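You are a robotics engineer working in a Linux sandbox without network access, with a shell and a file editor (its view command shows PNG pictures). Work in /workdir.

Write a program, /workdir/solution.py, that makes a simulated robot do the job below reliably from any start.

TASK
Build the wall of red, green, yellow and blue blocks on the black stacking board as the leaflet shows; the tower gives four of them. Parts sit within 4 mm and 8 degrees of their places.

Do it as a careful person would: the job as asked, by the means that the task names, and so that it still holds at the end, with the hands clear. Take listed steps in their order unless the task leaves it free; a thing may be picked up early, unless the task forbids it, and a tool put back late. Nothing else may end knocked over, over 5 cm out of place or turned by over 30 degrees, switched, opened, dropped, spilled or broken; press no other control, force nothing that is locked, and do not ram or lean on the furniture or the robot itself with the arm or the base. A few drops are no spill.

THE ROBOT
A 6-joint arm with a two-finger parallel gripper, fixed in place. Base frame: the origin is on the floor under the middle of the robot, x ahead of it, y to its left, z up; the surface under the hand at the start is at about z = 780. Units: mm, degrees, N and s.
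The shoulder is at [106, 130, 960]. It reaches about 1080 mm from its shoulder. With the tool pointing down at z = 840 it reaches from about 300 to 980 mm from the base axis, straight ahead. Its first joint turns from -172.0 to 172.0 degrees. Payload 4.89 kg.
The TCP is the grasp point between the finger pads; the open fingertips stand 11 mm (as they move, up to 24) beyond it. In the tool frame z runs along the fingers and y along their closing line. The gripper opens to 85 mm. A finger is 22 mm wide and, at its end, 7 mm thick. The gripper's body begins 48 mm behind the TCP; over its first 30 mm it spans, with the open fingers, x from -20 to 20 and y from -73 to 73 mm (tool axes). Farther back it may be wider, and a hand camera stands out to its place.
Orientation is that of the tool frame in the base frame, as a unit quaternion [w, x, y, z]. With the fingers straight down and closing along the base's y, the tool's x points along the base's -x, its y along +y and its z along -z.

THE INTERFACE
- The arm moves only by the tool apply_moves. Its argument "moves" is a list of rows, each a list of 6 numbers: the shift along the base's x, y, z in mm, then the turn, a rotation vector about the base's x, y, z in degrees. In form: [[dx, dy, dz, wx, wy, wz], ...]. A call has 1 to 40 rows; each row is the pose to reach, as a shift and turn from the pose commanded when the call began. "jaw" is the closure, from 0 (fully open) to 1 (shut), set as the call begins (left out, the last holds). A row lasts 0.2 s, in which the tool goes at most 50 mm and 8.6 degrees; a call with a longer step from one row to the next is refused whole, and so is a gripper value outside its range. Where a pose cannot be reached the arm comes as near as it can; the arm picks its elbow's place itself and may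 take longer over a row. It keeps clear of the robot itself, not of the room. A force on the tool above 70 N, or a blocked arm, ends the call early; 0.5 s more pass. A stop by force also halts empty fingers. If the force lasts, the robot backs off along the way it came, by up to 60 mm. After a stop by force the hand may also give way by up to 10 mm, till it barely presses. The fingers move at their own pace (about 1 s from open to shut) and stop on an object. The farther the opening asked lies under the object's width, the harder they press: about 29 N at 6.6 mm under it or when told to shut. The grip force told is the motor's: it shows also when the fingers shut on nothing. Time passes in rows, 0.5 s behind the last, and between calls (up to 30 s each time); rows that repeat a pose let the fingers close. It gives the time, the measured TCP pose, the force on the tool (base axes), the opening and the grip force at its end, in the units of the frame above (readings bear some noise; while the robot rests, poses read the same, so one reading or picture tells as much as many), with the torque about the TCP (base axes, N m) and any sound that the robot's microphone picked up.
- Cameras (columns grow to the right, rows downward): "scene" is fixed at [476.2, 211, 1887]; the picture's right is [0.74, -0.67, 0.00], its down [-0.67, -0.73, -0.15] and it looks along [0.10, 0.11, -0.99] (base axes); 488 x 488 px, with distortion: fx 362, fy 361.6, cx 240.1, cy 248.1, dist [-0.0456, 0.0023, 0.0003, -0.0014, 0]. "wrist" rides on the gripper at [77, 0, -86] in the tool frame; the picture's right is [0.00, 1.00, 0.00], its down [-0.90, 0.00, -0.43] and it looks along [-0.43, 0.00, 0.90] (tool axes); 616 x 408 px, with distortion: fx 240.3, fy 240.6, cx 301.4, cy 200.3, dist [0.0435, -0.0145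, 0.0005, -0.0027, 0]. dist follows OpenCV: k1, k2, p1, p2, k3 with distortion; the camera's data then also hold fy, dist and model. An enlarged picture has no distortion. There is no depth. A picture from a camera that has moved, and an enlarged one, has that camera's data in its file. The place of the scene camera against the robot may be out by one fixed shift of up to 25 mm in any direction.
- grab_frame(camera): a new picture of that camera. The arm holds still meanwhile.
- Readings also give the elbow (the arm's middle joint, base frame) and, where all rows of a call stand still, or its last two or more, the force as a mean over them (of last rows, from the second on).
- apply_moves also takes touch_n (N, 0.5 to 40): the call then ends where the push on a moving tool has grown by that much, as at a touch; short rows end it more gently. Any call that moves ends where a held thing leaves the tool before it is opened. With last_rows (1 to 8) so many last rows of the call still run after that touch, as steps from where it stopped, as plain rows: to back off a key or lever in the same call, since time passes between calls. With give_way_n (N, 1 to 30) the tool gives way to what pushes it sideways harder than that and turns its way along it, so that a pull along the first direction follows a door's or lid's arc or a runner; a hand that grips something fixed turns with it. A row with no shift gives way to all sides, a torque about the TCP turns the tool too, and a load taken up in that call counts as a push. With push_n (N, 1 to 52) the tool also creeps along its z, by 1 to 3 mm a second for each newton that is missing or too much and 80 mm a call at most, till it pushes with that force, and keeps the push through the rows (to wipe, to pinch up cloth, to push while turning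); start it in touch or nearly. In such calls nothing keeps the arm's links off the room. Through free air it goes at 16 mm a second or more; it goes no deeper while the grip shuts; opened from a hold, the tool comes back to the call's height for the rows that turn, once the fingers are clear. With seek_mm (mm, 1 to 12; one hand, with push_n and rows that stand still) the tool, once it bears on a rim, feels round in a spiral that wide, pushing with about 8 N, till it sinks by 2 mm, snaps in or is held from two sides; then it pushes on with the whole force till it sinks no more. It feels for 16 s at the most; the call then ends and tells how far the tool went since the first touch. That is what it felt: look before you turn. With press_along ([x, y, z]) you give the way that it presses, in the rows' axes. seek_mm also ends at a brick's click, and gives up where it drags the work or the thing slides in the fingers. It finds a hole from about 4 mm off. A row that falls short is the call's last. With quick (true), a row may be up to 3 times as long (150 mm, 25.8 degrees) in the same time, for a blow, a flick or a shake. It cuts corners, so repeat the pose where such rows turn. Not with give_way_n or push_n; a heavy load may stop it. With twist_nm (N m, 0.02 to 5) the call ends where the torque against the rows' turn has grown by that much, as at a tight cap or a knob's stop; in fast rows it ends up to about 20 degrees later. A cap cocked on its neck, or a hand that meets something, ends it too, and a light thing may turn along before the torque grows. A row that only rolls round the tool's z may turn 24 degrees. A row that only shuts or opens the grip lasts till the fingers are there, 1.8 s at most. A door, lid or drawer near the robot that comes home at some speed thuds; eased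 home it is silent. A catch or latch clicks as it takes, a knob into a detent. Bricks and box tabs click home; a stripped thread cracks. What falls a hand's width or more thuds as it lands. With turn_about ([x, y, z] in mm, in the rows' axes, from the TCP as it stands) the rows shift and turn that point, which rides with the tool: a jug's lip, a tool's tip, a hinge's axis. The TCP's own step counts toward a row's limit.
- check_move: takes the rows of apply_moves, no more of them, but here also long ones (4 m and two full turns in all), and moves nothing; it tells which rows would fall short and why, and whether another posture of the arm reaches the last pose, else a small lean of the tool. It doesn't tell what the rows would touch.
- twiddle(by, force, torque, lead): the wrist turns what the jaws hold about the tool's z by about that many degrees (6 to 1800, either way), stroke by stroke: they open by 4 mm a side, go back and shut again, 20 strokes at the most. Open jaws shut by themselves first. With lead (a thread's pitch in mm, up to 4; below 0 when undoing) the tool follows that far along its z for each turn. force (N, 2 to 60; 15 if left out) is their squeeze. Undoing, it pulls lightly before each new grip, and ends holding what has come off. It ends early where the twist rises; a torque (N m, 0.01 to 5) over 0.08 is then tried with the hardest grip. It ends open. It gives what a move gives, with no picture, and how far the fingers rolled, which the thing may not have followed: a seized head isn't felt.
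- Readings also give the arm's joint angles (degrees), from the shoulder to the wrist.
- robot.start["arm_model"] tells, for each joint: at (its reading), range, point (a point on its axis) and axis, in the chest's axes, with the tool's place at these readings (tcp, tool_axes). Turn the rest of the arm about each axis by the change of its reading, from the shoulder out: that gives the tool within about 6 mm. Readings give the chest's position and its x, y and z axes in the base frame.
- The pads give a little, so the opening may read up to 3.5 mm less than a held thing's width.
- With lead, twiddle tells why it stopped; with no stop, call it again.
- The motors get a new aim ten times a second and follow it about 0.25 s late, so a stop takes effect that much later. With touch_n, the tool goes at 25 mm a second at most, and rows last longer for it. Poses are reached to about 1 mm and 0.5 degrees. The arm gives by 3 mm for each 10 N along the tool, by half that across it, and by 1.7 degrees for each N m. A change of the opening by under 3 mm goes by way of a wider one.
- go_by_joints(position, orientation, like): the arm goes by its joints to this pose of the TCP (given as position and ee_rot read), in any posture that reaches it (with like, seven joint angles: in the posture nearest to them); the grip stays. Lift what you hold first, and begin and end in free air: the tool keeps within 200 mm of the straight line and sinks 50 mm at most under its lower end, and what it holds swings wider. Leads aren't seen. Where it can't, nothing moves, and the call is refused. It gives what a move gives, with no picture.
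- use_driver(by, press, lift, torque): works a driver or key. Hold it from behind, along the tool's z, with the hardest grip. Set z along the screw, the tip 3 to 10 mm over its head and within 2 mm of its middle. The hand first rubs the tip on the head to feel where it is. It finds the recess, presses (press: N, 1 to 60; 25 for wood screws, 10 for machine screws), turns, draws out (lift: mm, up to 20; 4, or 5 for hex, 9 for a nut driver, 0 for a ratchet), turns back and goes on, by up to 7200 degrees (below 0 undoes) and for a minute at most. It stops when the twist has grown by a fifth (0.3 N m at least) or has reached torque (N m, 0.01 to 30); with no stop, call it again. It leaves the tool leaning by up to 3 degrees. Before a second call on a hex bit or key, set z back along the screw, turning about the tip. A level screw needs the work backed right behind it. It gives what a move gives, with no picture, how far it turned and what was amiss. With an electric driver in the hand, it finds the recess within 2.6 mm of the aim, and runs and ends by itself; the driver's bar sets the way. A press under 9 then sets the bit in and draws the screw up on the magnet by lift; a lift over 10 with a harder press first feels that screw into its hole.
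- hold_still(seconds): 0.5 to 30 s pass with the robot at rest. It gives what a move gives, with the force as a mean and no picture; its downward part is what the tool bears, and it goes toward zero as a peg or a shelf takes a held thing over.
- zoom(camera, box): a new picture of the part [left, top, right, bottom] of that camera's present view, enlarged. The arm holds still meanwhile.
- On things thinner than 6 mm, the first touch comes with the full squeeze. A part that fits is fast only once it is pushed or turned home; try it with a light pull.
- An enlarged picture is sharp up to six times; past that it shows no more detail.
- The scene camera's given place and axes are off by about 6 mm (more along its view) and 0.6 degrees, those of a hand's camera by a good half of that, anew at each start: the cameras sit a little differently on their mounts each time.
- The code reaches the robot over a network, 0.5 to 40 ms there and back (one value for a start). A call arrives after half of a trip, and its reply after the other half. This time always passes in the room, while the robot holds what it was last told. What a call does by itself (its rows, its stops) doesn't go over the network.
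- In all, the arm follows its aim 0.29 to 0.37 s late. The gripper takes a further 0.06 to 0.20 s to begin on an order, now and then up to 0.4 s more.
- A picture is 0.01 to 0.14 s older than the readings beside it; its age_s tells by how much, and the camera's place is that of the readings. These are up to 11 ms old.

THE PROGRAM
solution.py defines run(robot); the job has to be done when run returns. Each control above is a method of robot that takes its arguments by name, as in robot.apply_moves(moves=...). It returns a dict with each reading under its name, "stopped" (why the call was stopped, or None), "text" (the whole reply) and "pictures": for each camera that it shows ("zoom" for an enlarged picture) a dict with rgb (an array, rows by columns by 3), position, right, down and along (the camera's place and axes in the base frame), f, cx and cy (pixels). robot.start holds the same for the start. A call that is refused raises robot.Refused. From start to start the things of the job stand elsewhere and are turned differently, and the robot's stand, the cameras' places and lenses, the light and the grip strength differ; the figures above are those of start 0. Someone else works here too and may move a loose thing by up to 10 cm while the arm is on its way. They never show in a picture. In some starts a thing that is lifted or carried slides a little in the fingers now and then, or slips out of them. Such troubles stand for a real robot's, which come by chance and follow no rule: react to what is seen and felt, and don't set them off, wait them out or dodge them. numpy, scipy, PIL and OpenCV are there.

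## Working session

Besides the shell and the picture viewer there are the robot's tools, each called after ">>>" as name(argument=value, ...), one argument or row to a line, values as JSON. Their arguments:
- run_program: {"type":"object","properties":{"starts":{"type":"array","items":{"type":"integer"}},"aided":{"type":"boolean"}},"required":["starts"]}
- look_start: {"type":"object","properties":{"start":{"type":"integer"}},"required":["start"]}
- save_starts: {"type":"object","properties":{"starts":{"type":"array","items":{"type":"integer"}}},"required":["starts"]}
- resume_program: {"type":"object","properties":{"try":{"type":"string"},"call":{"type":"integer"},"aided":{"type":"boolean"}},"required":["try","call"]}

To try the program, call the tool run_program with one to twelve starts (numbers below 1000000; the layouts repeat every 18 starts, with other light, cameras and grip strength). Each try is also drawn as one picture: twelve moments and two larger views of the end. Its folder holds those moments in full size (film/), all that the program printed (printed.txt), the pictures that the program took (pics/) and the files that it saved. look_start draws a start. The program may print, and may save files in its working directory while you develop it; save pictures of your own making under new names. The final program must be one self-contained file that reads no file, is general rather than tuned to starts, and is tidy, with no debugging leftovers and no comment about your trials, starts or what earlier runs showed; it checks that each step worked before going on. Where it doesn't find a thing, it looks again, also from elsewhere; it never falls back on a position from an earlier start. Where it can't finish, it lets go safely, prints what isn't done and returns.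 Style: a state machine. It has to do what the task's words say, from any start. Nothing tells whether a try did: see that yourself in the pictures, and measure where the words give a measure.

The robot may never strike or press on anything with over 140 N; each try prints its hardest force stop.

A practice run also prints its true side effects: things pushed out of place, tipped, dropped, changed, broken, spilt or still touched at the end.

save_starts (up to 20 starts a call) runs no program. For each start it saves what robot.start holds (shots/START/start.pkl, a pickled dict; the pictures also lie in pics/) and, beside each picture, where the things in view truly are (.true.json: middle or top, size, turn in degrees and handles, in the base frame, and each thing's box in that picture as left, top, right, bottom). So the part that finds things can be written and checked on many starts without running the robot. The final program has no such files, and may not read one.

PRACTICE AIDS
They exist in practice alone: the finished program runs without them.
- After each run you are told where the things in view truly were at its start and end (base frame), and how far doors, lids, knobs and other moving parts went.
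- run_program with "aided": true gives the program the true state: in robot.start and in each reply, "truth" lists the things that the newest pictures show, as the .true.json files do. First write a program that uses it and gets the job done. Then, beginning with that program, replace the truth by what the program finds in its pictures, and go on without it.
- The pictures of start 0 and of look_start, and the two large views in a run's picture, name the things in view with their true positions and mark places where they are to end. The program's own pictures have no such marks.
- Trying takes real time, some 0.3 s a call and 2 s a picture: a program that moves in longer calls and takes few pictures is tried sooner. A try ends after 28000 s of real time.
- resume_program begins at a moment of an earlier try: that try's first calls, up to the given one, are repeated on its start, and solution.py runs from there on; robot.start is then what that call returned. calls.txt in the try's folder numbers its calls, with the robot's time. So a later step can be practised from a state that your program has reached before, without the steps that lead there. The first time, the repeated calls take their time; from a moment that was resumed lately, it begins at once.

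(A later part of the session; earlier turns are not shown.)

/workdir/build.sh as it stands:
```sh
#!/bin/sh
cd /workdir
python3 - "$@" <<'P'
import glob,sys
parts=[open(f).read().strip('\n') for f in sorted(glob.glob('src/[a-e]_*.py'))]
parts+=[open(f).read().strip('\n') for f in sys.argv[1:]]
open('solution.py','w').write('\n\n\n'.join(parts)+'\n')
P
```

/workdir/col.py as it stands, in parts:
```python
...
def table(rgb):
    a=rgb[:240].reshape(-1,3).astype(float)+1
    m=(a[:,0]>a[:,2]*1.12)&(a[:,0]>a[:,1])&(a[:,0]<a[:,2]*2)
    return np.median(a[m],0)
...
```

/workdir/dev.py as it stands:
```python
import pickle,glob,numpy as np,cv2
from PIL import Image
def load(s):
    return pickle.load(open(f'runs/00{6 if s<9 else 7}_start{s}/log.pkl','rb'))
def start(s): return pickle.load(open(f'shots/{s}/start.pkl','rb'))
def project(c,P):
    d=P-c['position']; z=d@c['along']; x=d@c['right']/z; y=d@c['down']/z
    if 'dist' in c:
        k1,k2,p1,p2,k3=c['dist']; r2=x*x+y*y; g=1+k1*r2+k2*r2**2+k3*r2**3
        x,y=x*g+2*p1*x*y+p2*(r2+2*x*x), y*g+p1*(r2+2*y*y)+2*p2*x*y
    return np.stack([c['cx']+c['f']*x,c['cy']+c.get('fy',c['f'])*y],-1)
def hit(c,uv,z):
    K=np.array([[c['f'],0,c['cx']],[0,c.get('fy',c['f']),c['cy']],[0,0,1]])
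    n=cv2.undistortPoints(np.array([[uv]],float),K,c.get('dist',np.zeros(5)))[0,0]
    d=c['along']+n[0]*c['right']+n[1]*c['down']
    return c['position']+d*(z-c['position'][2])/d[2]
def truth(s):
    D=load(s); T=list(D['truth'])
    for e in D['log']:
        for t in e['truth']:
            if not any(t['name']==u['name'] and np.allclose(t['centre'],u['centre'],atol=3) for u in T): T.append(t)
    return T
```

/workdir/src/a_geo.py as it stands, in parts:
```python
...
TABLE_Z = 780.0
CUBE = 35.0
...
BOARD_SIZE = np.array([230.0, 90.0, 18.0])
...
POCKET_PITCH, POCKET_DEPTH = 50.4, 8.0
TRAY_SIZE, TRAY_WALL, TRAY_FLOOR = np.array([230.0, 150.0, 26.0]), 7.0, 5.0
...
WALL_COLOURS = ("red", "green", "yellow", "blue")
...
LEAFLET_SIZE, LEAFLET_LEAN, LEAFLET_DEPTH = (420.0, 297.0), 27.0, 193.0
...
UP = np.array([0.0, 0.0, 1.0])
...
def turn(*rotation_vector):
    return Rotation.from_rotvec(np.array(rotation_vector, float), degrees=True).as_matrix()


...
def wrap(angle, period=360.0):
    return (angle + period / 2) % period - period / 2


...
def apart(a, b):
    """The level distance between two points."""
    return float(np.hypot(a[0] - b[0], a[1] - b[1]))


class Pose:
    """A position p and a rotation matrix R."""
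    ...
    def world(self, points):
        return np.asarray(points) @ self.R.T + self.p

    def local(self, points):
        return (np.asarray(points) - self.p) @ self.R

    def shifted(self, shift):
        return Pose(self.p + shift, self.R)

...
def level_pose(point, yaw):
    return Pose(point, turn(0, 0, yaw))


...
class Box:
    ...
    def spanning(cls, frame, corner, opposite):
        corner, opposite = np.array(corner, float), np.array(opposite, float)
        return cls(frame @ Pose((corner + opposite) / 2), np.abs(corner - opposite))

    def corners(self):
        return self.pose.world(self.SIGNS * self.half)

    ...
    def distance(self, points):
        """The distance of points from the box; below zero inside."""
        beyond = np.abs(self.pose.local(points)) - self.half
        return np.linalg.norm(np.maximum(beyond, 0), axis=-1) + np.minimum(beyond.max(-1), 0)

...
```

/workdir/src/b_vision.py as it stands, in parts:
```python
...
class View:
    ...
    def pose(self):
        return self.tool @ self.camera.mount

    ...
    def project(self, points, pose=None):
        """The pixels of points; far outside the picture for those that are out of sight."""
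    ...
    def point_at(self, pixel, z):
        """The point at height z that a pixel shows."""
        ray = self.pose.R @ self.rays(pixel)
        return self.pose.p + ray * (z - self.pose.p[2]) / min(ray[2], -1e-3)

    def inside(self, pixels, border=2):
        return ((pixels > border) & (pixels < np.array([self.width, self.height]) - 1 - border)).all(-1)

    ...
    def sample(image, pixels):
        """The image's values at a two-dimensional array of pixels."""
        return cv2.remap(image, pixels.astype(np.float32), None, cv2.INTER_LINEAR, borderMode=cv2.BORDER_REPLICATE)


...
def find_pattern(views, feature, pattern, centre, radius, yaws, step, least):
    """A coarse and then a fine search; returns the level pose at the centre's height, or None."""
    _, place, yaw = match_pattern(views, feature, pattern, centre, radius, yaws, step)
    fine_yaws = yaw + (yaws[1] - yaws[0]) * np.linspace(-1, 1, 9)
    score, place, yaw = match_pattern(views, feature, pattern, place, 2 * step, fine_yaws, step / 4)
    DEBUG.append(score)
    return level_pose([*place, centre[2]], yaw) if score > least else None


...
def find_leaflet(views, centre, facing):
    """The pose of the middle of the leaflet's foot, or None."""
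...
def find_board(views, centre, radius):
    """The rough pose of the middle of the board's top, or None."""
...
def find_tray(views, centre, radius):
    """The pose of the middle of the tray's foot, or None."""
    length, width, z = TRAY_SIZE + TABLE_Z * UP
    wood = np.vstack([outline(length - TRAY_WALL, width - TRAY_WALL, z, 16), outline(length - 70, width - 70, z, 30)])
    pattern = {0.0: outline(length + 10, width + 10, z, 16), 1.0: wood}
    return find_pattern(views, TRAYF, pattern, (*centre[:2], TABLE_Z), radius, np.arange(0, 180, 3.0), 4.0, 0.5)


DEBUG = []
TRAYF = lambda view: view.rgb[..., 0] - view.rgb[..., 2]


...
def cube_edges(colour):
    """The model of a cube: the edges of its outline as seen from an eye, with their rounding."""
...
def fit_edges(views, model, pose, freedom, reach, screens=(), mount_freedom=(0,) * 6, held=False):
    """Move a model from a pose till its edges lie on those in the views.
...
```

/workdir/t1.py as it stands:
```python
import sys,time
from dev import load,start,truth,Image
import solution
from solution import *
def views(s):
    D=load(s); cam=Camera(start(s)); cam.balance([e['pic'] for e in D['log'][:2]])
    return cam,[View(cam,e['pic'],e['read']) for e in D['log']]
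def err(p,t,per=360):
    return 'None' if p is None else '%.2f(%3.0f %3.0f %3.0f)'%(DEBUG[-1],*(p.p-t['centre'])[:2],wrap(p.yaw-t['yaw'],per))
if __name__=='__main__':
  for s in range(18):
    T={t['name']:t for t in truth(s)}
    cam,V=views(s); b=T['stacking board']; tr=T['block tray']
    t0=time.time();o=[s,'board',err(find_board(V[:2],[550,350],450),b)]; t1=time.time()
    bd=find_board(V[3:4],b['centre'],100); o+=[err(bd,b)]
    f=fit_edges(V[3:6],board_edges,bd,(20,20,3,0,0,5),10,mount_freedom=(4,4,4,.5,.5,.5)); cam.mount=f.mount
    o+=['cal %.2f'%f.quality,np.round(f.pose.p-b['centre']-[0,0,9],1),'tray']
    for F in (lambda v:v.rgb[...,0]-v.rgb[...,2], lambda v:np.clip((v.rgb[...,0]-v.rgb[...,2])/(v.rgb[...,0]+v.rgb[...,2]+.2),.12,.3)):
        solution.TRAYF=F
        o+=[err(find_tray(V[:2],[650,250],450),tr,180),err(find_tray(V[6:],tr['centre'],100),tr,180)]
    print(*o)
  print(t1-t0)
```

```bash
cd /workdir && cat > t3.py <<'E'
from t1 import *
for s in range(18):
    T={t['name']:t for t in truth(s)}
    cam,V=views(s); b=T['stacking board']; tr=T['block tray']
    bd=find_board(V[3:4],b['centre'],30)
    f=fit_edges(V[3:6],board_edges,bd,(20,20,3,0,0,5),10,mount_freedom=(4,4,4,.5,.5,.5)); cam.mount=f.mount
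    o=[s]
    for F in (lambda v:np.clip((v.rgb[...,0]-v.rgb[...,2])/(v.rgb[...,0]+v.rgb[...,2]+.8),.08,.17), lambda v:np.clip(v.rgb[...,0]-v.rgb[...,2],.16,.3),lambda v:np.clip((v.rgb[...,0]-v.rgb[...,2])/(v.rgb[...,0]+v.rgb[...,2]+.5),.11,.19)):
        solution.TRAYF=F
        o+=[err(find_tray(V[:2],[650,250],450),tr,180),err(find_tray(V[6:],tr['centre'],100),tr,180),'|']
    print(*o)
E
python3 t3.py
```

```text
0 0.61( -8   1  -0) 0.89(  0  -2  -1) | 0.81( -2   0  -0) 0.94(  0  -1   0) | 0.59( -8   1  -0) 0.91(  0  -2  -1) |
1 0.64( -5   0   0) 0.90(  0  -1   0) | 0.87( -1  -1   0) 0.93( -1   1  -1) | 0.61( -5   0   0) 0.91(  0  -1   0) |
2 0.67( -4   3   0) 0.90(  0  -1   1) | 0.90( -1   1   0) 0.92( -1  -1   1) | 0.63( -3   3   0) 0.91(  0  -2   1) |
3 0.58( -5   3   0) 0.89(  0   1  -0) | 0.79( -2   0   0) 0.94( -1   2   0) | 0.58( -5   3   0) 0.91(  0   0  -1) |
4 0.53( -1   2  -0) 0.85(  1  -1  -0) | 0.73(  0   0  -0) 0.93( -1   0  -2) | 0.57( -1   2  -0) 0.87(  1  -1  -0) |
5 0.63( -3   1   2) 0.89( -1  -1   0) | 0.87(  0  -1   0) 0.92( -2   2  -0) | 0.59( -4   1   2) 0.91(  0   1  -0) |
6 0.68( -2   0   1) 0.88(  1  -2   0) | 0.88( -1  -1   1) 0.92( -2  -1   0) | 0.66( -3   1   2) 0.89(  2  -2   0) |
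7 0.72( -5   2  -1) 0.87(  1   0  -1) | 0.91( -1   1  -1) 0.93(  0   3  -2) | 0.70( -5   2  -1) 0.90(  0   1  -1) |
8 None 0.85(  0  -1  -1) | 0.71( -1   2  -1) 0.91(  1   0  -1) | 0.50( -7   3   0) 0.87(  0  -1  -1) |
9 0.61( -4   0   1) 0.88( -1   0  -1) | 0.83(  0   1  -0) 0.92( -1   1  -1) | 0.65( -4  -1   0) 0.89( -1   0  -1) |
10 0.67( -5  -1   0) 0.86( -3   0  -1) | 0.88( -1   0   0) 0.90(  1   1  -2) | 0.64( -7   3   0) 0.88( -3   1  -1) |
11 0.63( -5   1   1) 0.91( -2   0   0) | 0.86( -2   0   0) 0.94( -3   0  -0) | 0.61( -6   1   1) 0.91( -2  -1   0) |
12 0.70( -4   3   0) 0.89( -1   1  -0) | 0.92( -1   0   0) 0.93( -1   2  -0) | 0.69( -6   3   0) 0.91(  0   0  -0) |
13 0.64( -6   3   0) 0.89(  0   1   0) | 0.80( -1   2   0) 0.94(  1   1   0) | 0.64( -6   2   0) 0.91(  0   1   0) |
14 0.61( -2   2   0) 0.89( -1  -1   0) | 0.83(  1   1   0) 0.94( -2  -1   0) | 0.61( -2   2   0) 0.91( -1  -2   0) |
15 0.71( -6   0  -0) 0.89( -1  -1  -0) | 0.89( -3   0  -0) 0.93( -1   1  -1) | 0.68( -6   0  -0) 0.91( -1  -1  -0) |
16 0.57( -8   1   0) 0.90( -1  -1   0) | 0.65( -2   2   0) 0.93( -3   0   0) | 0.61( -8   1   0) 0.92(  0  -1   1) |
17 0.66( -6   1   1) 0.90(  0  -1   0) | 0.82( -2   0   0) 0.94( -3   1   0) | 0.66( -7   1   1) 0.91(  0  -1   0) |
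```

```bash
cd /workdir && python3 - <<'E'
p='src/b_vision.py'; s=open(p).read()
s=s.replace('''    return find_pattern(views, TRAYF, pattern, (*centre[:2], TABLE_Z), radius, np.arange(0, 180, 3.0), 4.0, 0.5)


DEBUG = []
TRAYF = lambda view: view.rgb[..., 0] - view.rgb[..., 2]
''','''    return find_pattern(views, lambda view: np.clip(view.rgb[..., 0] - view.rgb[..., 2], 0.16, 0.3), pattern,
                        (*centre[:2], TABLE_Z), radius, np.arange(0, 180, 3.0), 4.0, 0.5)
''').replace("    DEBUG.append(score)\n","")
open(p,'w').write(s)
E
cat > src/c_scene.py <<'E'
# ---------------------------------------------------------------------------- finding blocks

class Block:
    """A cube on the table. The colour is None for one that is only known to bear another."""

    def __init__(self, colour, pose):
        self.colour, self.pose = colour, pose
        self.measured_in = None

    @property
    def box(self):
        return Box(self.pose, CUBE)

    def overlaps(self, other):
        return apart(self.pose.p, other.pose.p) < CUBE - 8 and abs(self.pose.p[2] - other.pose.p[2]) < CUBE - 12

    def rests_on(self, other):
        return apart(self.pose.p, other.pose.p) < CUBE and 20 < self.pose.p[2] - other.pose.p[2] < CUBE + 12


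class Evidence:
    """What the pixels of a view say for (+1) or against (-1) a block of a colour; 0 where something may hide it."""
    GRID = np.array(list(itertools.product(np.linspace(-14, 14, 5), repeat=2)))
    FACES = np.stack([np.insert(GRID, 0, CUBE / 2, 1), np.insert(GRID, 1, CUBE / 2, 1), np.insert(GRID, 2, CUBE / 2, 1)])

    def __init__(self, view):
        self.view = view
        self.open = 1 - view.behind_gripper
        self.plain = 1 - np.max([view.colours[colour] for colour in (*WALL_COLOURS, "orange")], axis=0)

    def silhouette(self, box):
        mask = np.zeros(self.open.shape, np.uint8)
        pixels = self.view.project(box.corners())
        if self.view.inside(pixels, -100).all():
            cv2.fillConvexPoly(mask, cv2.convexHull(np.rint(pixels).astype(np.int32)), 1)
        return mask > 0

    def explain(self, block):
        self.open[self.silhouette(Box(block.pose, CUBE + 4))] = 0

    def of(self, colour):
        has = self.view.colours[colour]
        return self.open * (has - np.minimum(self.plain, 1 - has))

    def patches(self, colour):
        """The middles of the unexplained patches of a colour that are large enough to be part of a block."""
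        _, _, stats, middles = cv2.connectedComponentsWithStats((self.of(colour) > 0.3).astype(np.uint8))
        for area, middle in sorted(zip(stats[1:, cv2.CC_STAT_AREA], map(tuple, middles[1:])), reverse=True):
            depth = self.view.pose.local(self.view.point_at(middle, TABLE_Z + CUBE))[2]
            if area > max(25, 0.3 * (CUBE * self.view.focal[0] / depth) ** 2):
                yield middle

    def weigh(self, colour, centres, yaws):
        """For upright cubes: the evidence summed over the pixels that they would fill, and the count of these."""
        view, axes = self.view, Rotation.from_euler("z", yaws[:, None], degrees=True).as_matrix()
        eye = np.einsum("ni,nij->nj", view.pose.p - centres, axes)
        points = centres[:, None] + (self.FACES.reshape(-1, 3) * np.sign(eye)[:, None]) @ axes.transpose(0, 2, 1)
        pixels, depth = view.project(points), np.maximum(view.pose.local(points)[..., 2], 50)
        facing = np.repeat(np.maximum(np.abs(eye) - CUBE / 2, 0), len(self.GRID), axis=1)
        area = view.inside(pixels) * facing * (view.focal[0] * CUBE) ** 2 / depth ** 3 / len(self.GRID)
        image = cv2.GaussianBlur(self.of(colour), (0, 0), min(8.0, 3.0 * view.focal[0] / np.median(depth)))
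        return np.stack([(area * view.sample(image, pixels)).sum(1), area.sum(1)])


class Scene:
    """What is known of the things on the table."""

    def __init__(self):
        self.board = self.tray = self.leaflet = None
        self.blocks = []

    def leaflet_boxes(self):
        if self.leaflet is None:
            return []
        face, (width, height) = self.leaflet @ Pose((0, 0, 0), turn(-LEAFLET_LEAN, 0, 0)), LEAFLET_SIZE
        return [Box.spanning(face, (-width / 2 - 8, -8, -8), (width / 2 + 8, LEAFLET_DEPTH, height + 8))]

    def tray_boxes(self):
        if self.tray is None:
            return []
        x, y, z = TRAY_SIZE / (2, 2, 1)
        return [Box.spanning(self.tray, corner * np.array([side, side, 1]), (side * x, side * y, z))
                for corner in ((x - TRAY_WALL, -y, 0), (-x, y - TRAY_WALL, 0)) for side in (-1, 1)]

    def obstacles(self, *without):
        board = [Box(self.board.shifted(-BOARD_SIZE[2] / 2 * UP), BOARD_SIZE)] if self.board else []
        return board + self.tray_boxes() + self.leaflet_boxes() + [b.box for b in self.blocks if b not in without]

    def in_tray(self, points):
        if self.tray is None:
            return np.zeros(np.shape(points)[:-1], bool)
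        return (np.abs(self.tray.local(points)[..., :2]) < TRAY_SIZE[:2] / 2).all(-1)

    def floor(self, points):
        """The height of what a lowest block at these places stands on."""
        on_board = np.abs(self.board.local(points)[..., :2])
        return (TABLE_Z + TRAY_FLOOR * self.in_tray(points) + BOARD_SIZE[2] * (on_board < BOARD_SIZE[:2] / 2).all(-1)
                - POCKET_DEPTH * (on_board < (1.5 * POCKET_PITCH + 5, 5)).all(-1))

    def level(self, block):
        return int(round((block.pose.p[2] - CUBE / 2 - self.floor(block.pose.p)) / CUBE))

    def best_cube(self, evidences, colour, guesses, offsets, turns):
        """The cube that explains most, near one of the guesses (place, yaw, level), and its share of evidence."""
        tries = np.array([(place[0] + dx, place[1] + dy, 0, yaw + dyaw, level) for place, yaw, level in guesses
                          for dx, dy, dyaw in itertools.product(offsets, offsets, turns)], float)
        centres, yaws, levels = tries[:, :3], tries[:, 3], tries[:, 4]
        centres[:, 2] = self.floor(centres) + CUBE * (levels + 0.5)
        gain, area = sum(evidence.weigh(colour, centres, yaws) for evidence in evidences)
        borne = levels == 0
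        for block in self.blocks:
            borne |= np.linalg.norm(centres - CUBE * UP - block.pose.p, axis=1) < 30
        best = (gain * np.where(borne, 1.0, 0.85)).argmax()
        return (centres[best], yaws[best], levels[best]), gain[best] / (area[best] + 1)

    def block_at(self, evidences, colour, view, pixel, centre, radius):
        """The block that explains a patch of colour round a pixel, or None."""
        guesses = [(view.point_at(pixel, TABLE_Z + CUBE * (level + 0.6)), 0.0, level) for level in range(5)]
        guesses = [guess for guess in guesses if self.may_stand(colour, guess[0]) and apart(guess[0], centre) < radius]
        if not guesses:
            return None
        guess, _ = self.best_cube(evidences, colour, guesses, np.arange(-18, 19, 6), np.arange(0, 90, 15))
        (place, yaw, _), share = self.best_cube(evidences, colour, [guess], np.arange(-4.5, 5, 1.5), np.arange(-12, 13, 4))
        block = Block(colour, level_pose(place, yaw))
        block.share = share
        clashes = any(block.overlaps(other) for other in self.blocks if other.colour)
        return block if share > 0.33 and not clashes else None

    def may_stand(self, colour, place):
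        foot = np.array([place[0], place[1], TABLE_Z + 1])
        return (np.hypot(place[0], place[1]) < 1080 and (colour in WALL_COLOURS or self.in_tray(place))
                and all(box.distance(point) > 0 for box in self.leaflet_boxes() for point in (place, foot)))

    def add(self, block):
        """Note a block, and that others must bear it if it is up high."""
        self.blocks = [other for other in self.blocks if not block.overlaps(other)] + [block]
        if self.level(block) > 0 and not any(block.rests_on(other) for other in self.blocks):
            self.add(Block(None, block.pose.shifted(-CUBE * UP)))

    def measure(self, block, views):
        """Refine a block's pose by its edges; returns the fit."""
        fit = fit_edges(views, cube_edges(block.colour), block.pose, (6, 6, 0, 0, 0, 10), 6, self.obstacles(block))
        if fit.quality > 0.65 and fit.samples >= 30:
            block.pose, block.measured_in = fit.pose, views[-1]
        return fit

    def update(self, views, centre, radius):
        """Check the known blocks near a place against the views, and add those that are new."""
        evidences = [Evidence(view) for view in views]
        for block in sorted(self.blocks, key=lambda block: -block.pose.p[2]):
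            if block.colour and apart(block.pose.p, centre) < radius:
                fit = self.measure(block, views)
                if fit.samples >= 24 and fit.quality < 0.5:
                    self.blocks.remove(block)
        for evidence, block in itertools.product(evidences, self.blocks):
            if block.colour:
                evidence.explain(block)
        for colour in (*WALL_COLOURS, "orange", "white"):
            for evidence in evidences:
                tried = set()
                while pixel := next((pixel for pixel in evidence.patches(colour) if pixel not in tried), None):
                    tried.add(pixel)
                    block = self.block_at(evidences, colour, evidence.view, pixel, centre, radius)
                    if block:
                        self.add(block)
                        block.fit = self.measure(block, views)
                        for other in evidences:
                            other.explain(block)
E
./build.sh; cat > t4.py <<'E'
from t1 import *
import pickle,os
def setup(s):
    T={t['name']:t for t in truth(s)}
    cam,V=views(s); b=T['stacking board']; tr=T['block tray']
    sc=Scene(); fn=f'tmp/setup{s}.pkl'
    if os.path.exists(fn): cam.mount,sc.board,sc.tray,sc.leaflet=pickle.load(open(fn,'rb'))
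    else:
        sc.leaflet=find_leaflet(V[:2],[700,550],-50)
        bd=find_board(V[3:4],b['centre'],30)
        f=fit_edges(V[3:6],board_edges,bd,(20,20,3,0,0,5),10,mount_freedom=(4,4,4,.5,.5,.5)); cam.mount=f.mount; sc.board=f.pose
        sc.tray=find_tray(V[:2],tr['centre'],50)
        pickle.dump((cam.mount,sc.board,sc.tray,sc.leaflet),open(fn,'wb'))
    return sc,V
def report(s,sc,only=None):
    TB=[t for t in truth(s) if 'wooden block' in t['name']]; o=[]; used=set()
    for b in sc.blocks:
        d=[np.linalg.norm(b.pose.p-t['centre']) for t in TB]; i=int(np.argmin(d)); t=TB[i]
        ex='sh%.2f q%.2f/%d'%(b.share,b.fit.quality,b.fit.samples) if b.colour else ''
        if d[i]<15 and t['name'].split()[0]==(b.colour or 'plain'):
            used.add(i); e=abs(wrap(b.pose.yaw-t['yaw'],90))
            if only is not None and b.measured_in is only: o.append('%s%d %.1f/%.0f'%(b.colour[0],sc.level(b),d[i],e))
            elif only is None and b.colour and (d[i]>3 or e>8 or b.share<.5 or b.fit.quality<.65): o.append('%s%d %.1f/%.0f %s'%(b.colour[0],sc.level(b),d[i],e,ex))
        elif b.colour or d[i]>15: o.append('FALSE %s %s %s'%(b.colour,np.round(b.pose.p),ex))
    o+=['MISS %s %s'%(t['name'][:6],t['centre']) for i,t in enumerate(TB) if i not in used]
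    return '; '.join(o)
if __name__=='__main__':
  for s in (map(int,sys.argv[1:]) if sys.argv[1:] else range(18)):
    sc,V=setup(s); t0=time.time()
    sc.update(V[:2],[600,400],900); t1=time.time()
    print(s,'%.1fs'%(t1-t0),report(s,sc))
E
python3 t4.py
```

```text
0 4.9s g0 0.7/1 sh0.45 q0.94/95; FALSE blue [521. 761. 902.] sh0.81 q1.00/48; FALSE None [520. 760. 868.] ; MISS blue w [507.0, 726.0, 937.0]; MISS red wo [507.0, 726.0, 902.0]; MISS red wo [507.0, 726.0, 867.0]; MISS white  [860.0, 94.0, 802.0]
1 6.1s r2 11.7/7 sh0.87 q0.54/76; FALSE blue [1001.  408.  868.] sh0.53 q0.35/93; FALSE None [1001.  408.  832.] ; FALSE None [1001.  408.  798.] ; MISS red wo [499.0, 691.0, 902.0]; MISS red wo [499.0, 691.0, 832.0]; MISS white  [791.0, 52.0, 802.0]
2 5.4s FALSE yellow [762.  19. 802.] sh0.51 q0.74/72; FALSE blue [466. 802. 868.] sh0.74 q0.75/48; FALSE None [465. 799. 832.] ; FALSE None [465. 799. 798.] ; FALSE blue [968. 509. 868.] sh0.37 q0.24/29; FALSE None [968. 509. 832.] ; FALSE None [968. 509. 798.] ; MISS yellow [748.0, 26.0, 802.0]; MISS blue w [443.0, 731.0, 937.0]; MISS red wo [443.0, 731.0, 902.0]; MISS red wo [442.0, 731.0, 867.0]; MISS white  [718.0, 119.0, 802.0]
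3 5.6s r1 3.6/6 sh0.81 q0.61/57; FALSE red [466. 826. 868.] sh0.48 q0.55/55; FALSE blue [473. 846. 902.] sh0.65 q0.89/56; MISS blue w [459.0, 805.0, 937.0]; MISS red wo [459.0, 805.0, 902.0]; MISS red wo [459.0, 805.0, 867.0]; MISS white  [793.0, 111.0, 802.0]
4 5.2s FALSE red [468. 697. 938.] sh0.77 q0.93/27; FALSE None [468. 697. 902.] ; FALSE None [468. 697. 868.] ; FALSE None [468. 697. 832.] ; FALSE None [468. 697. 798.] ; FALSE blue [541. 919. 798.] sh0.60 q0.87/30; o0 1.7/1 sh0.38 q0.99/96; MISS blue w [486.0, 767.0, 937.0]; MISS red wo [486.0, 767.0, 902.0]; MISS red wo [486.0, 767.0, 867.0]; MISS red wo [487.0, 768.0, 832.0]; MISS plain  [487.0, 768.0, 797.0]; MISS white  [734.0, 28.0, 802.0]
5 4.9s FALSE blue [944. 527. 832.] sh0.77 q0.26/92; FALSE None [944. 527. 798.] ; MISS red wo [361.0, 778.0, 902.0]; MISS red wo [361.0, 779.0, 832.0]; MISS white  [673.0, 130.0, 802.0]
6 4.8s r1 2.0/13 sh0.76 q0.49/49; FALSE red [429. 839. 868.] sh0.46 q0.53/53; FALSE blue [894. 520. 868.] sh0.76 q0.42/114; FALSE None [894. 520. 832.] ; FALSE None [894. 520. 798.] ; FALSE blue [435. 857. 902.] sh0.64 q0.98/55; FALSE white [664.  98. 838.] sh0.44 q0.46/89; MISS blue w [424.0, 817.0, 937.0]; MISS red wo [425.0, 817.0, 902.0]; MISS red wo [424.0, 817.0, 867.0]; MISS white  [668.0, 97.0, 802.0]
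7 5.8s FALSE blue [896. 469. 902.] sh0.46 q0.29/77; FALSE None [896. 469. 868.] ; FALSE None [896. 469. 832.] ; FALSE None [896. 469. 798.] ; FALSE blue [966. 317. 798.] sh0.38 q0.42/72; FALSE blue [-140.  699.  938.] sh0.74 q0.26/23; FALSE None [-140.  699.  902.] ; FALSE None [-140.  699.  868.] ; FALSE None [-140.  699.  832.] ; FALSE None [-140.  699.  798.] ; FALSE blue [-149.  765.  938.] sh0.71 q0.12/24; FALSE None [-149.  765.  902.] ; FALSE None [-149.  765.  868.] ; FALSE None [-149.  765.  832.] ; FALSE None [-149.  765.  798.] ; FALSE blue [-260.  735.  832.] sh0.34 q0.00/0; FALSE None [-260.  735.  798.] ; MISS red wo [426.0, 785.0, 902.0]; MISS red wo [427.0, 785.0, 832.0]; MISS white  [752.0, 88.0, 802.0]
8 4.5s FALSE red [453. 716. 938.] sh0.83 q0.98/59; FALSE None [450. 713. 902.] ; FALSE None [450. 713. 868.] ; FALSE None [450. 713. 832.] ; FALSE None [450. 713. 798.] ; FALSE blue [970. 445. 868.] sh0.49 q0.35/84; FALSE None [970. 445. 832.] ; FALSE None [970. 445. 798.] ; b0 0.6/1 sh0.34 q0.87/144; FALSE blue [485. 820. 902.] sh0.81 q1.00/37; FALSE None [484. 819. 868.] ; FALSE None [484. 819. 832.] ; FALSE None [484. 819. 798.] ; MISS yellow [858.0, 42.0, 802.0]; MISS blue w [472.0, 779.0, 937.0]; MISS red wo [472.0, 780.0, 902.0]; MISS red wo [472.0, 779.0, 867.0]; MISS red wo [472.0, 780.0, 832.0]; MISS plain  [472.0, 780.0, 797.0]; MISS white  [786.0, 35.0, 802.0]; MISS orange [730.0, 3.0, 802.0]
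9 4.0s MISS red wo [411.0, 806.0, 902.0]; MISS blue w [508.0, 600.0, 797.0]; MISS red wo [411.0, 807.0, 832.0]; MISS white  [757.0, 236.0, 802.0]
10 6.1s r2 3.1/0 sh0.91 q0.67/96; FALSE blue [891. 590. 868.] sh0.78 q0.42/121; FALSE None [891. 590. 832.] ; FALSE None [891. 590. 798.] ; b4 1.0/2 sh0.49 q0.98/51; FALSE blue [-160.  745.  938.] sh0.76 q0.69/16; FALSE None [-160.  745.  902.] ; FALSE None [-160.  745.  868.] ; FALSE None [-160.  745.  832.] ; FALSE None [-160.  745.  798.] ; FALSE blue [-200.  824.  902.] sh0.55 q0.67/6; FALSE None [-200.  824.  868.] ; FALSE None [-200.  824.  832.] ; FALSE None [-200.  824.  798.] ; MISS red wo [373.0, 770.0, 902.0]; MISS red wo [373.0, 770.0, 832.0]; MISS white  [694.0, 204.0, 802.0]
11 3.6s FALSE red [432. 744. 798.] sh0.87 q0.72/72; MISS blue w [427.0, 718.0, 937.0]; MISS red wo [428.0, 718.0, 902.0]; MISS red wo [427.0, 718.0, 867.0]; MISS red wo [428.0, 719.0, 832.0]; MISS white  [791.0, 26.0, 802.0]; MISS plain  [428.0, 718.0, 797.0]
12 4.8s g0 1.1/2 sh0.38 q0.87/114; FALSE blue [926. 552. 868.] sh0.63 q0.33/95; FALSE None [926. 552. 832.] ; FALSE None [926. 552. 798.] ; FALSE blue [-155.  729.  938.] sh0.93 q0.17/23; FALSE None [-155.  729.  902.] ; FALSE None [-155.  729.  868.] ; FALSE None [-155.  729.  832.] ; FALSE None [-155.  729.  798.] ; FALSE blue [-165.  803.  938.] sh0.93 q0.82/17; FALSE None [-165.  803.  902.] ; FALSE None [-165.  803.  868.] ; FALSE None [-165.  803.  832.] ; FALSE None [-165.  803.  798.] ; FALSE blue [-168.  703.  938.] sh0.40 q0.47/17; MISS red wo [433.0, 758.0, 902.0]; MISS red wo [433.0, 758.0, 832.0]; MISS white  [760.0, 112.0, 802.0]
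13 5.0s FALSE red [423. 623. 938.] sh0.82 q0.71/48; FALSE None [424. 623. 902.] ; FALSE None [424. 623. 868.] ; FALSE None [424. 623. 832.] ; FALSE None [424. 623. 798.] ; FALSE blue [433. 815. 798.] sh0.58 q0.43/70; MISS blue w [430.0, 685.0, 937.0]; MISS red wo [430.0, 685.0, 902.0]; MISS red wo [429.0, 685.0, 867.0]; MISS yellow [688.0, 420.0, 797.0]; MISS red wo [430.0, 686.0, 832.0]; MISS plain  [430.0, 686.0, 797.0]; MISS white  [868.0, 28.0, 802.0]
14 4.4s FALSE red [511. 656. 868.] sh0.87 q0.62/78; FALSE None [511. 656. 832.] ; FALSE None [511. 656. 798.] ; b0 0.7/0 sh0.36 q0.96/83; MISS red wo [511.0, 671.0, 902.0]; MISS red wo [510.0, 671.0, 867.0]; MISS red wo [511.0, 672.0, 832.0]; MISS plain  [511.0, 672.0, 797.0]; MISS white  [773.0, 62.0, 802.0]
15 4.4s FALSE red [508. 705. 832.] sh0.88 q0.86/69; FALSE blue [517. 714. 902.] sh0.83 q1.00/50; FALSE None [515. 712. 868.] ; MISS blue w [504.0, 681.0, 937.0]; MISS red wo [504.0, 681.0, 902.0]; MISS red wo [504.0, 681.0, 867.0]; MISS red wo [504.0, 682.0, 832.0]; MISS white  [811.0, 116.0, 802.0]
16 4.2s r2 1.5/10 sh0.94 q0.85/73; b0 0.8/0 sh0.40 q0.94/144; MISS red wo [511.0, 734.0, 902.0]; MISS red wo [512.0, 735.0, 832.0]; MISS white  [874.0, 111.0, 802.0]
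17 4.3s FALSE red [443. 618. 938.] sh0.79 q0.86/43; FALSE None [444. 619. 902.] ; FALSE None [444. 619. 868.] ; FALSE None [444. 619. 832.] ; FALSE None [444. 619. 798.] ; MISS blue w [454.0, 680.0, 937.0]; MISS red wo [454.0, 680.0, 902.0]; MISS red wo [454.0, 680.0, 867.0]; MISS green  [457.0, 771.0, 797.0]; MISS red wo [455.0, 680.0, 832.0]; MISS plain  [455.0, 680.0, 797.0]; MISS white  [844.0, 51.0, 802.0]
```

```bash
cd /workdir && cat > t5.py <<'E'
from t4 import *
PAL={'red':(1,0,0),'orange':(1,.5,0),'yellow':(1,1,0),'green':(0,1,0),'blue':(0,0,1),'white':(1,1,1)}
def cmap(v):
    im=sum(v.colours[c][...,None]*np.array(PAL[c]) for c in PAL); im=im*(1-.5*v.behind_gripper[...,None])+.2*v.behind_gripper[...,None]
    return im
def crop(v,P,r=70,z=2):
    c=v.project(np.array(P,float)).astype(int); out=[]
    for im in (v.rgb,cmap(v)):
        im=cv2.copyMakeBorder((np.clip(im,0,1)*255).astype(np.uint8),300,300,300,300,cv2.BORDER_CONSTANT)
        x,y=np.clip(c+300,r,[1216-r,1008-r]); out.append(cv2.resize(im[y-r:y+r,x-r:x+r],None,fx=z,fy=z,interpolation=cv2.INTER_NEAREST))
    return np.hstack(out)
if __name__=='__main__':
    rows=[]
    for s in (0,2,4,8,11,13):
        sc,V=setup(s); T={t['name']:t for t in truth(s)}
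        P=np.array(T['plain wooden block']['centre'])+[0,0,80]
        rows.append(np.hstack([crop(V[0],P,60),crop(V[1],P,60),crop(V[0],T['block tray']['centre'],60)]))
    Image.fromarray(np.vstack(rows)).save('tmp/a.png')
E
python3 t5.py
```

```text
(no output)
```

View /workdir/tmp/a.png

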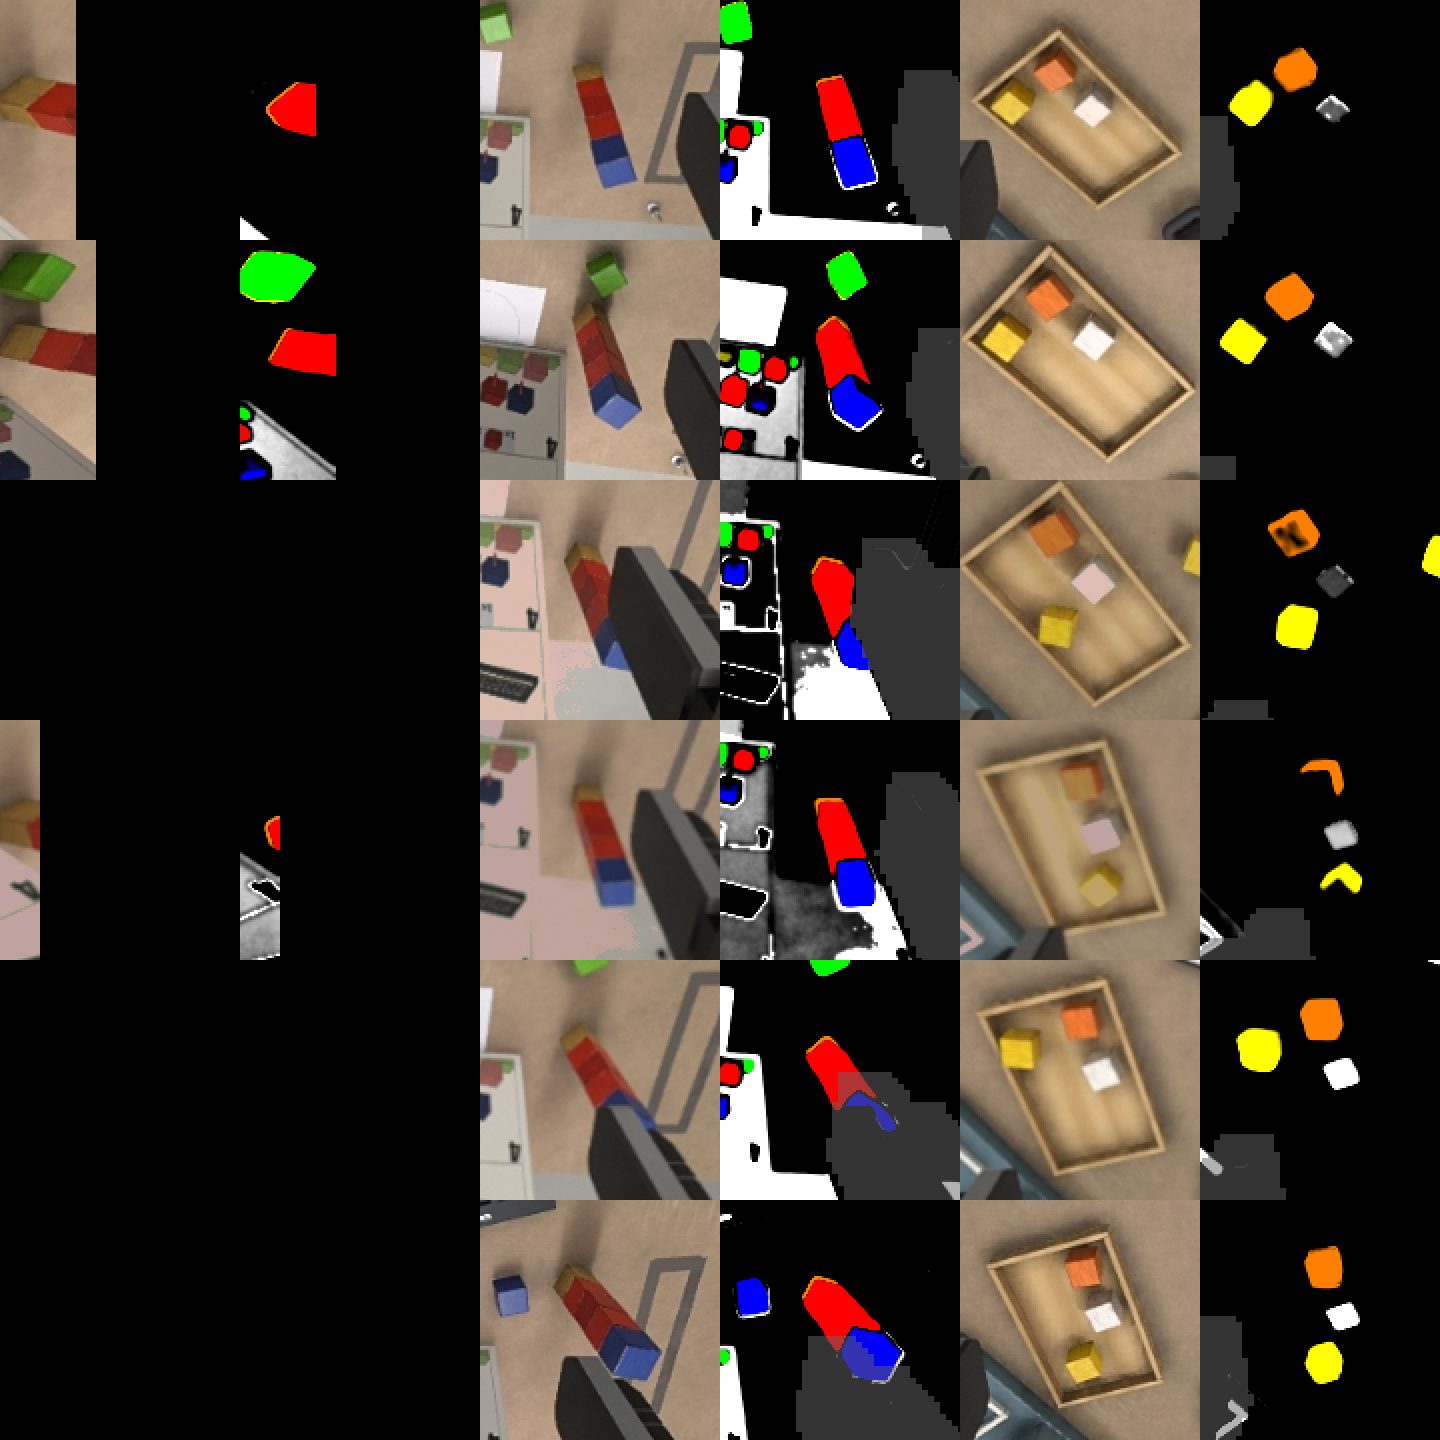

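```bash
cd /workdir && cat > t6.py <<'E'
from t4 import *
for s in range(18):
    sc,V=setup(s); D=load(s); o=[s]
    for vi in (0,6):
      v=V[vi]; raw=D['log'][vi]['pic']['rgb']
      hsv=cv2.cvtColor(cv2.GaussianBlur(v.rgb,(0,0),1),cv2.COLOR_RGB2HSV)
      for t in truth(s):
        if 'wooden block' in t['name'] and t['centre'][2]==802 and 'orange' not in t['name']:
            x,y=v.project(np.array(t['centre'])+[0,0,17.5]).astype(int)
            if 0<=x<616 and 0<=y<408: o+=[t['name'][0],'%3d %.2f %.2f'%tuple(hsv[y,x])+('*'*int((raw[y,x]>248).sum())).ljust(3)]
      px=v.project(sc.tray.world(np.array([(x,y,5) for x in range(-90,91,6) for y in range(-50,51,6)]))); px=px[v.inside(px)].astype(int)
      h=hsv[px[:,1],px[:,0]]; h=h[(h[:,1]>.3)&(h[:,1]<.55)]
      o+=['floor h%d-%d s%.2f-%.2f |'%(*np.percentile(h[:,0],[10,90]),*np.percentile(h[:,1],[10,90]))]
    print(*o)
E
python3 t6.py
```

```text
0 y  46 0.69 0.93*   w  10 0.18 1.09*   floor h33-35 s0.38-0.46 | y  47 0.77 0.94*   w   9 0.17 1.13**  floor h33-35 s0.37-0.45 |
1 y  46 0.75 0.95    w  42 0.06 0.97    floor h32-36 s0.39-0.46 | y  46 0.79 0.90    w  38 0.06 0.95    floor h31-36 s0.38-0.46 |
2 y  47 0.75 0.97    w   7 0.17 1.14*   floor h32-34 s0.37-0.45 | y  47 0.75 1.00*   w 346 0.15 1.17*** floor h31-34 s0.36-0.44 |
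3 y  46 0.67 0.87    w  30 0.05 0.90    floor h32-34 s0.39-0.47 | y  47 0.76 0.97*   w 357 0.15 1.10*** floor h32-35 s0.38-0.46 |
4 y  49 0.84 0.83*   w  12 0.18 0.87*** floor h33-37 s0.39-0.47 | y  49 0.82 0.85**  w  12 0.18 0.87*** floor h32-36 s0.37-0.46 |
5 y  47 0.81 0.94    w  32 0.06 0.97    floor h33-35 s0.39-0.48 | y  47 0.79 0.93    w  37 0.06 0.97    floor h32-35 s0.38-0.47 |
6 y  49 0.85 0.84    w  42 0.03 0.86    floor h33-35 s0.39-0.47 | y  48 0.87 0.84    w  36 0.03 0.88    floor h32-35 s0.37-0.47 |
7 y  47 0.75 0.88*   w   5 0.16 1.03**  floor h32-34 s0.40-0.47 | y  47 0.79 0.88*   w   6 0.16 1.03**  floor h32-34 s0.40-0.46 |
8 y  41 0.47 0.75**  w   2 0.15 0.75*** floor h33-39 s0.35-0.47 | y  45 0.62 0.75**  w   2 0.15 0.75*** floor h33-38 s0.38-0.46 |
9 y  46 0.59 0.98    w  29 0.08 0.98    floor h32-34 s0.38-0.47 | y  47 0.74 0.88    w  28 0.08 0.92    floor h32-34 s0.38-0.46 |
10 y  48 0.56 1.01    w  50 0.03 1.00    floor h34-36 s0.38-0.47 | y  47 0.73 1.01    w  51 0.04 1.03    floor h34-36 s0.38-0.46 |
11 y  47 0.83 0.94    w  44 0.05 0.97    floor h33-36 s0.39-0.46 | y  47 0.80 0.88    w  45 0.06 0.89    floor h33-36 s0.38-0.46 |
12 y  45 0.69 0.92    w  27 0.05 0.94    floor h33-34 s0.39-0.45 | y  46 0.74 0.99    w  35 0.06 1.01    floor h33-35 s0.38-0.45 |
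13 y  45 0.69 0.93    w  25 0.05 0.98    floor h32-35 s0.40-0.46 | y  46 0.70 0.99*   w   5 0.12 1.10**  floor h31-35 s0.39-0.46 |
14 y  45 0.69 0.92    w  42 0.08 0.95    floor h33-35 s0.40-0.46 | y  46 0.78 0.92    w  40 0.08 0.91    floor h33-35 s0.39-0.46 |
15 y  45 0.66 0.97    w  44 0.05 1.00    floor h33-36 s0.39-0.46 | y  47 0.79 0.96    w  38 0.04 1.01    floor h33-36 s0.39-0.46 |
16 y  45 0.66 0.88    w  39 0.05 0.91    floor h32-35 s0.39-0.48 | y  46 0.76 0.99    w  35 0.05 1.03    floor h32-35 s0.39-0.47 |
17 y  44 0.60 0.92    w  36 0.08 0.93    floor h32-35 s0.39-0.47 | y  45 0.74 0.93    w  38 0.07 0.96    floor h32-35 s0.39-0.46 |
```

```bash
cd /workdir
ls runs/005_start10 runs/005_start10/film | head -40; python3 - <<'E'
from PIL import Image
import glob
f=sorted(glob.glob('/workdir/runs/005_start10/film/*'))
print([Image.open(x).size for x in f[:2]])
E
```

```text
runs/005_start10:
calls.txt
film
film.png
log.pkl
pics
printed.txt
solution.py

runs/005_start10/film:
00_0s.png
01_5s.png
02_5s.png
03_11s.png
04_17s.png
05_17s.png
06_22s.png
07_22s.png
08_28s.png
09_36s.png
10_36s.png
11_40s.png
[(640, 400), (640, 400)]
```

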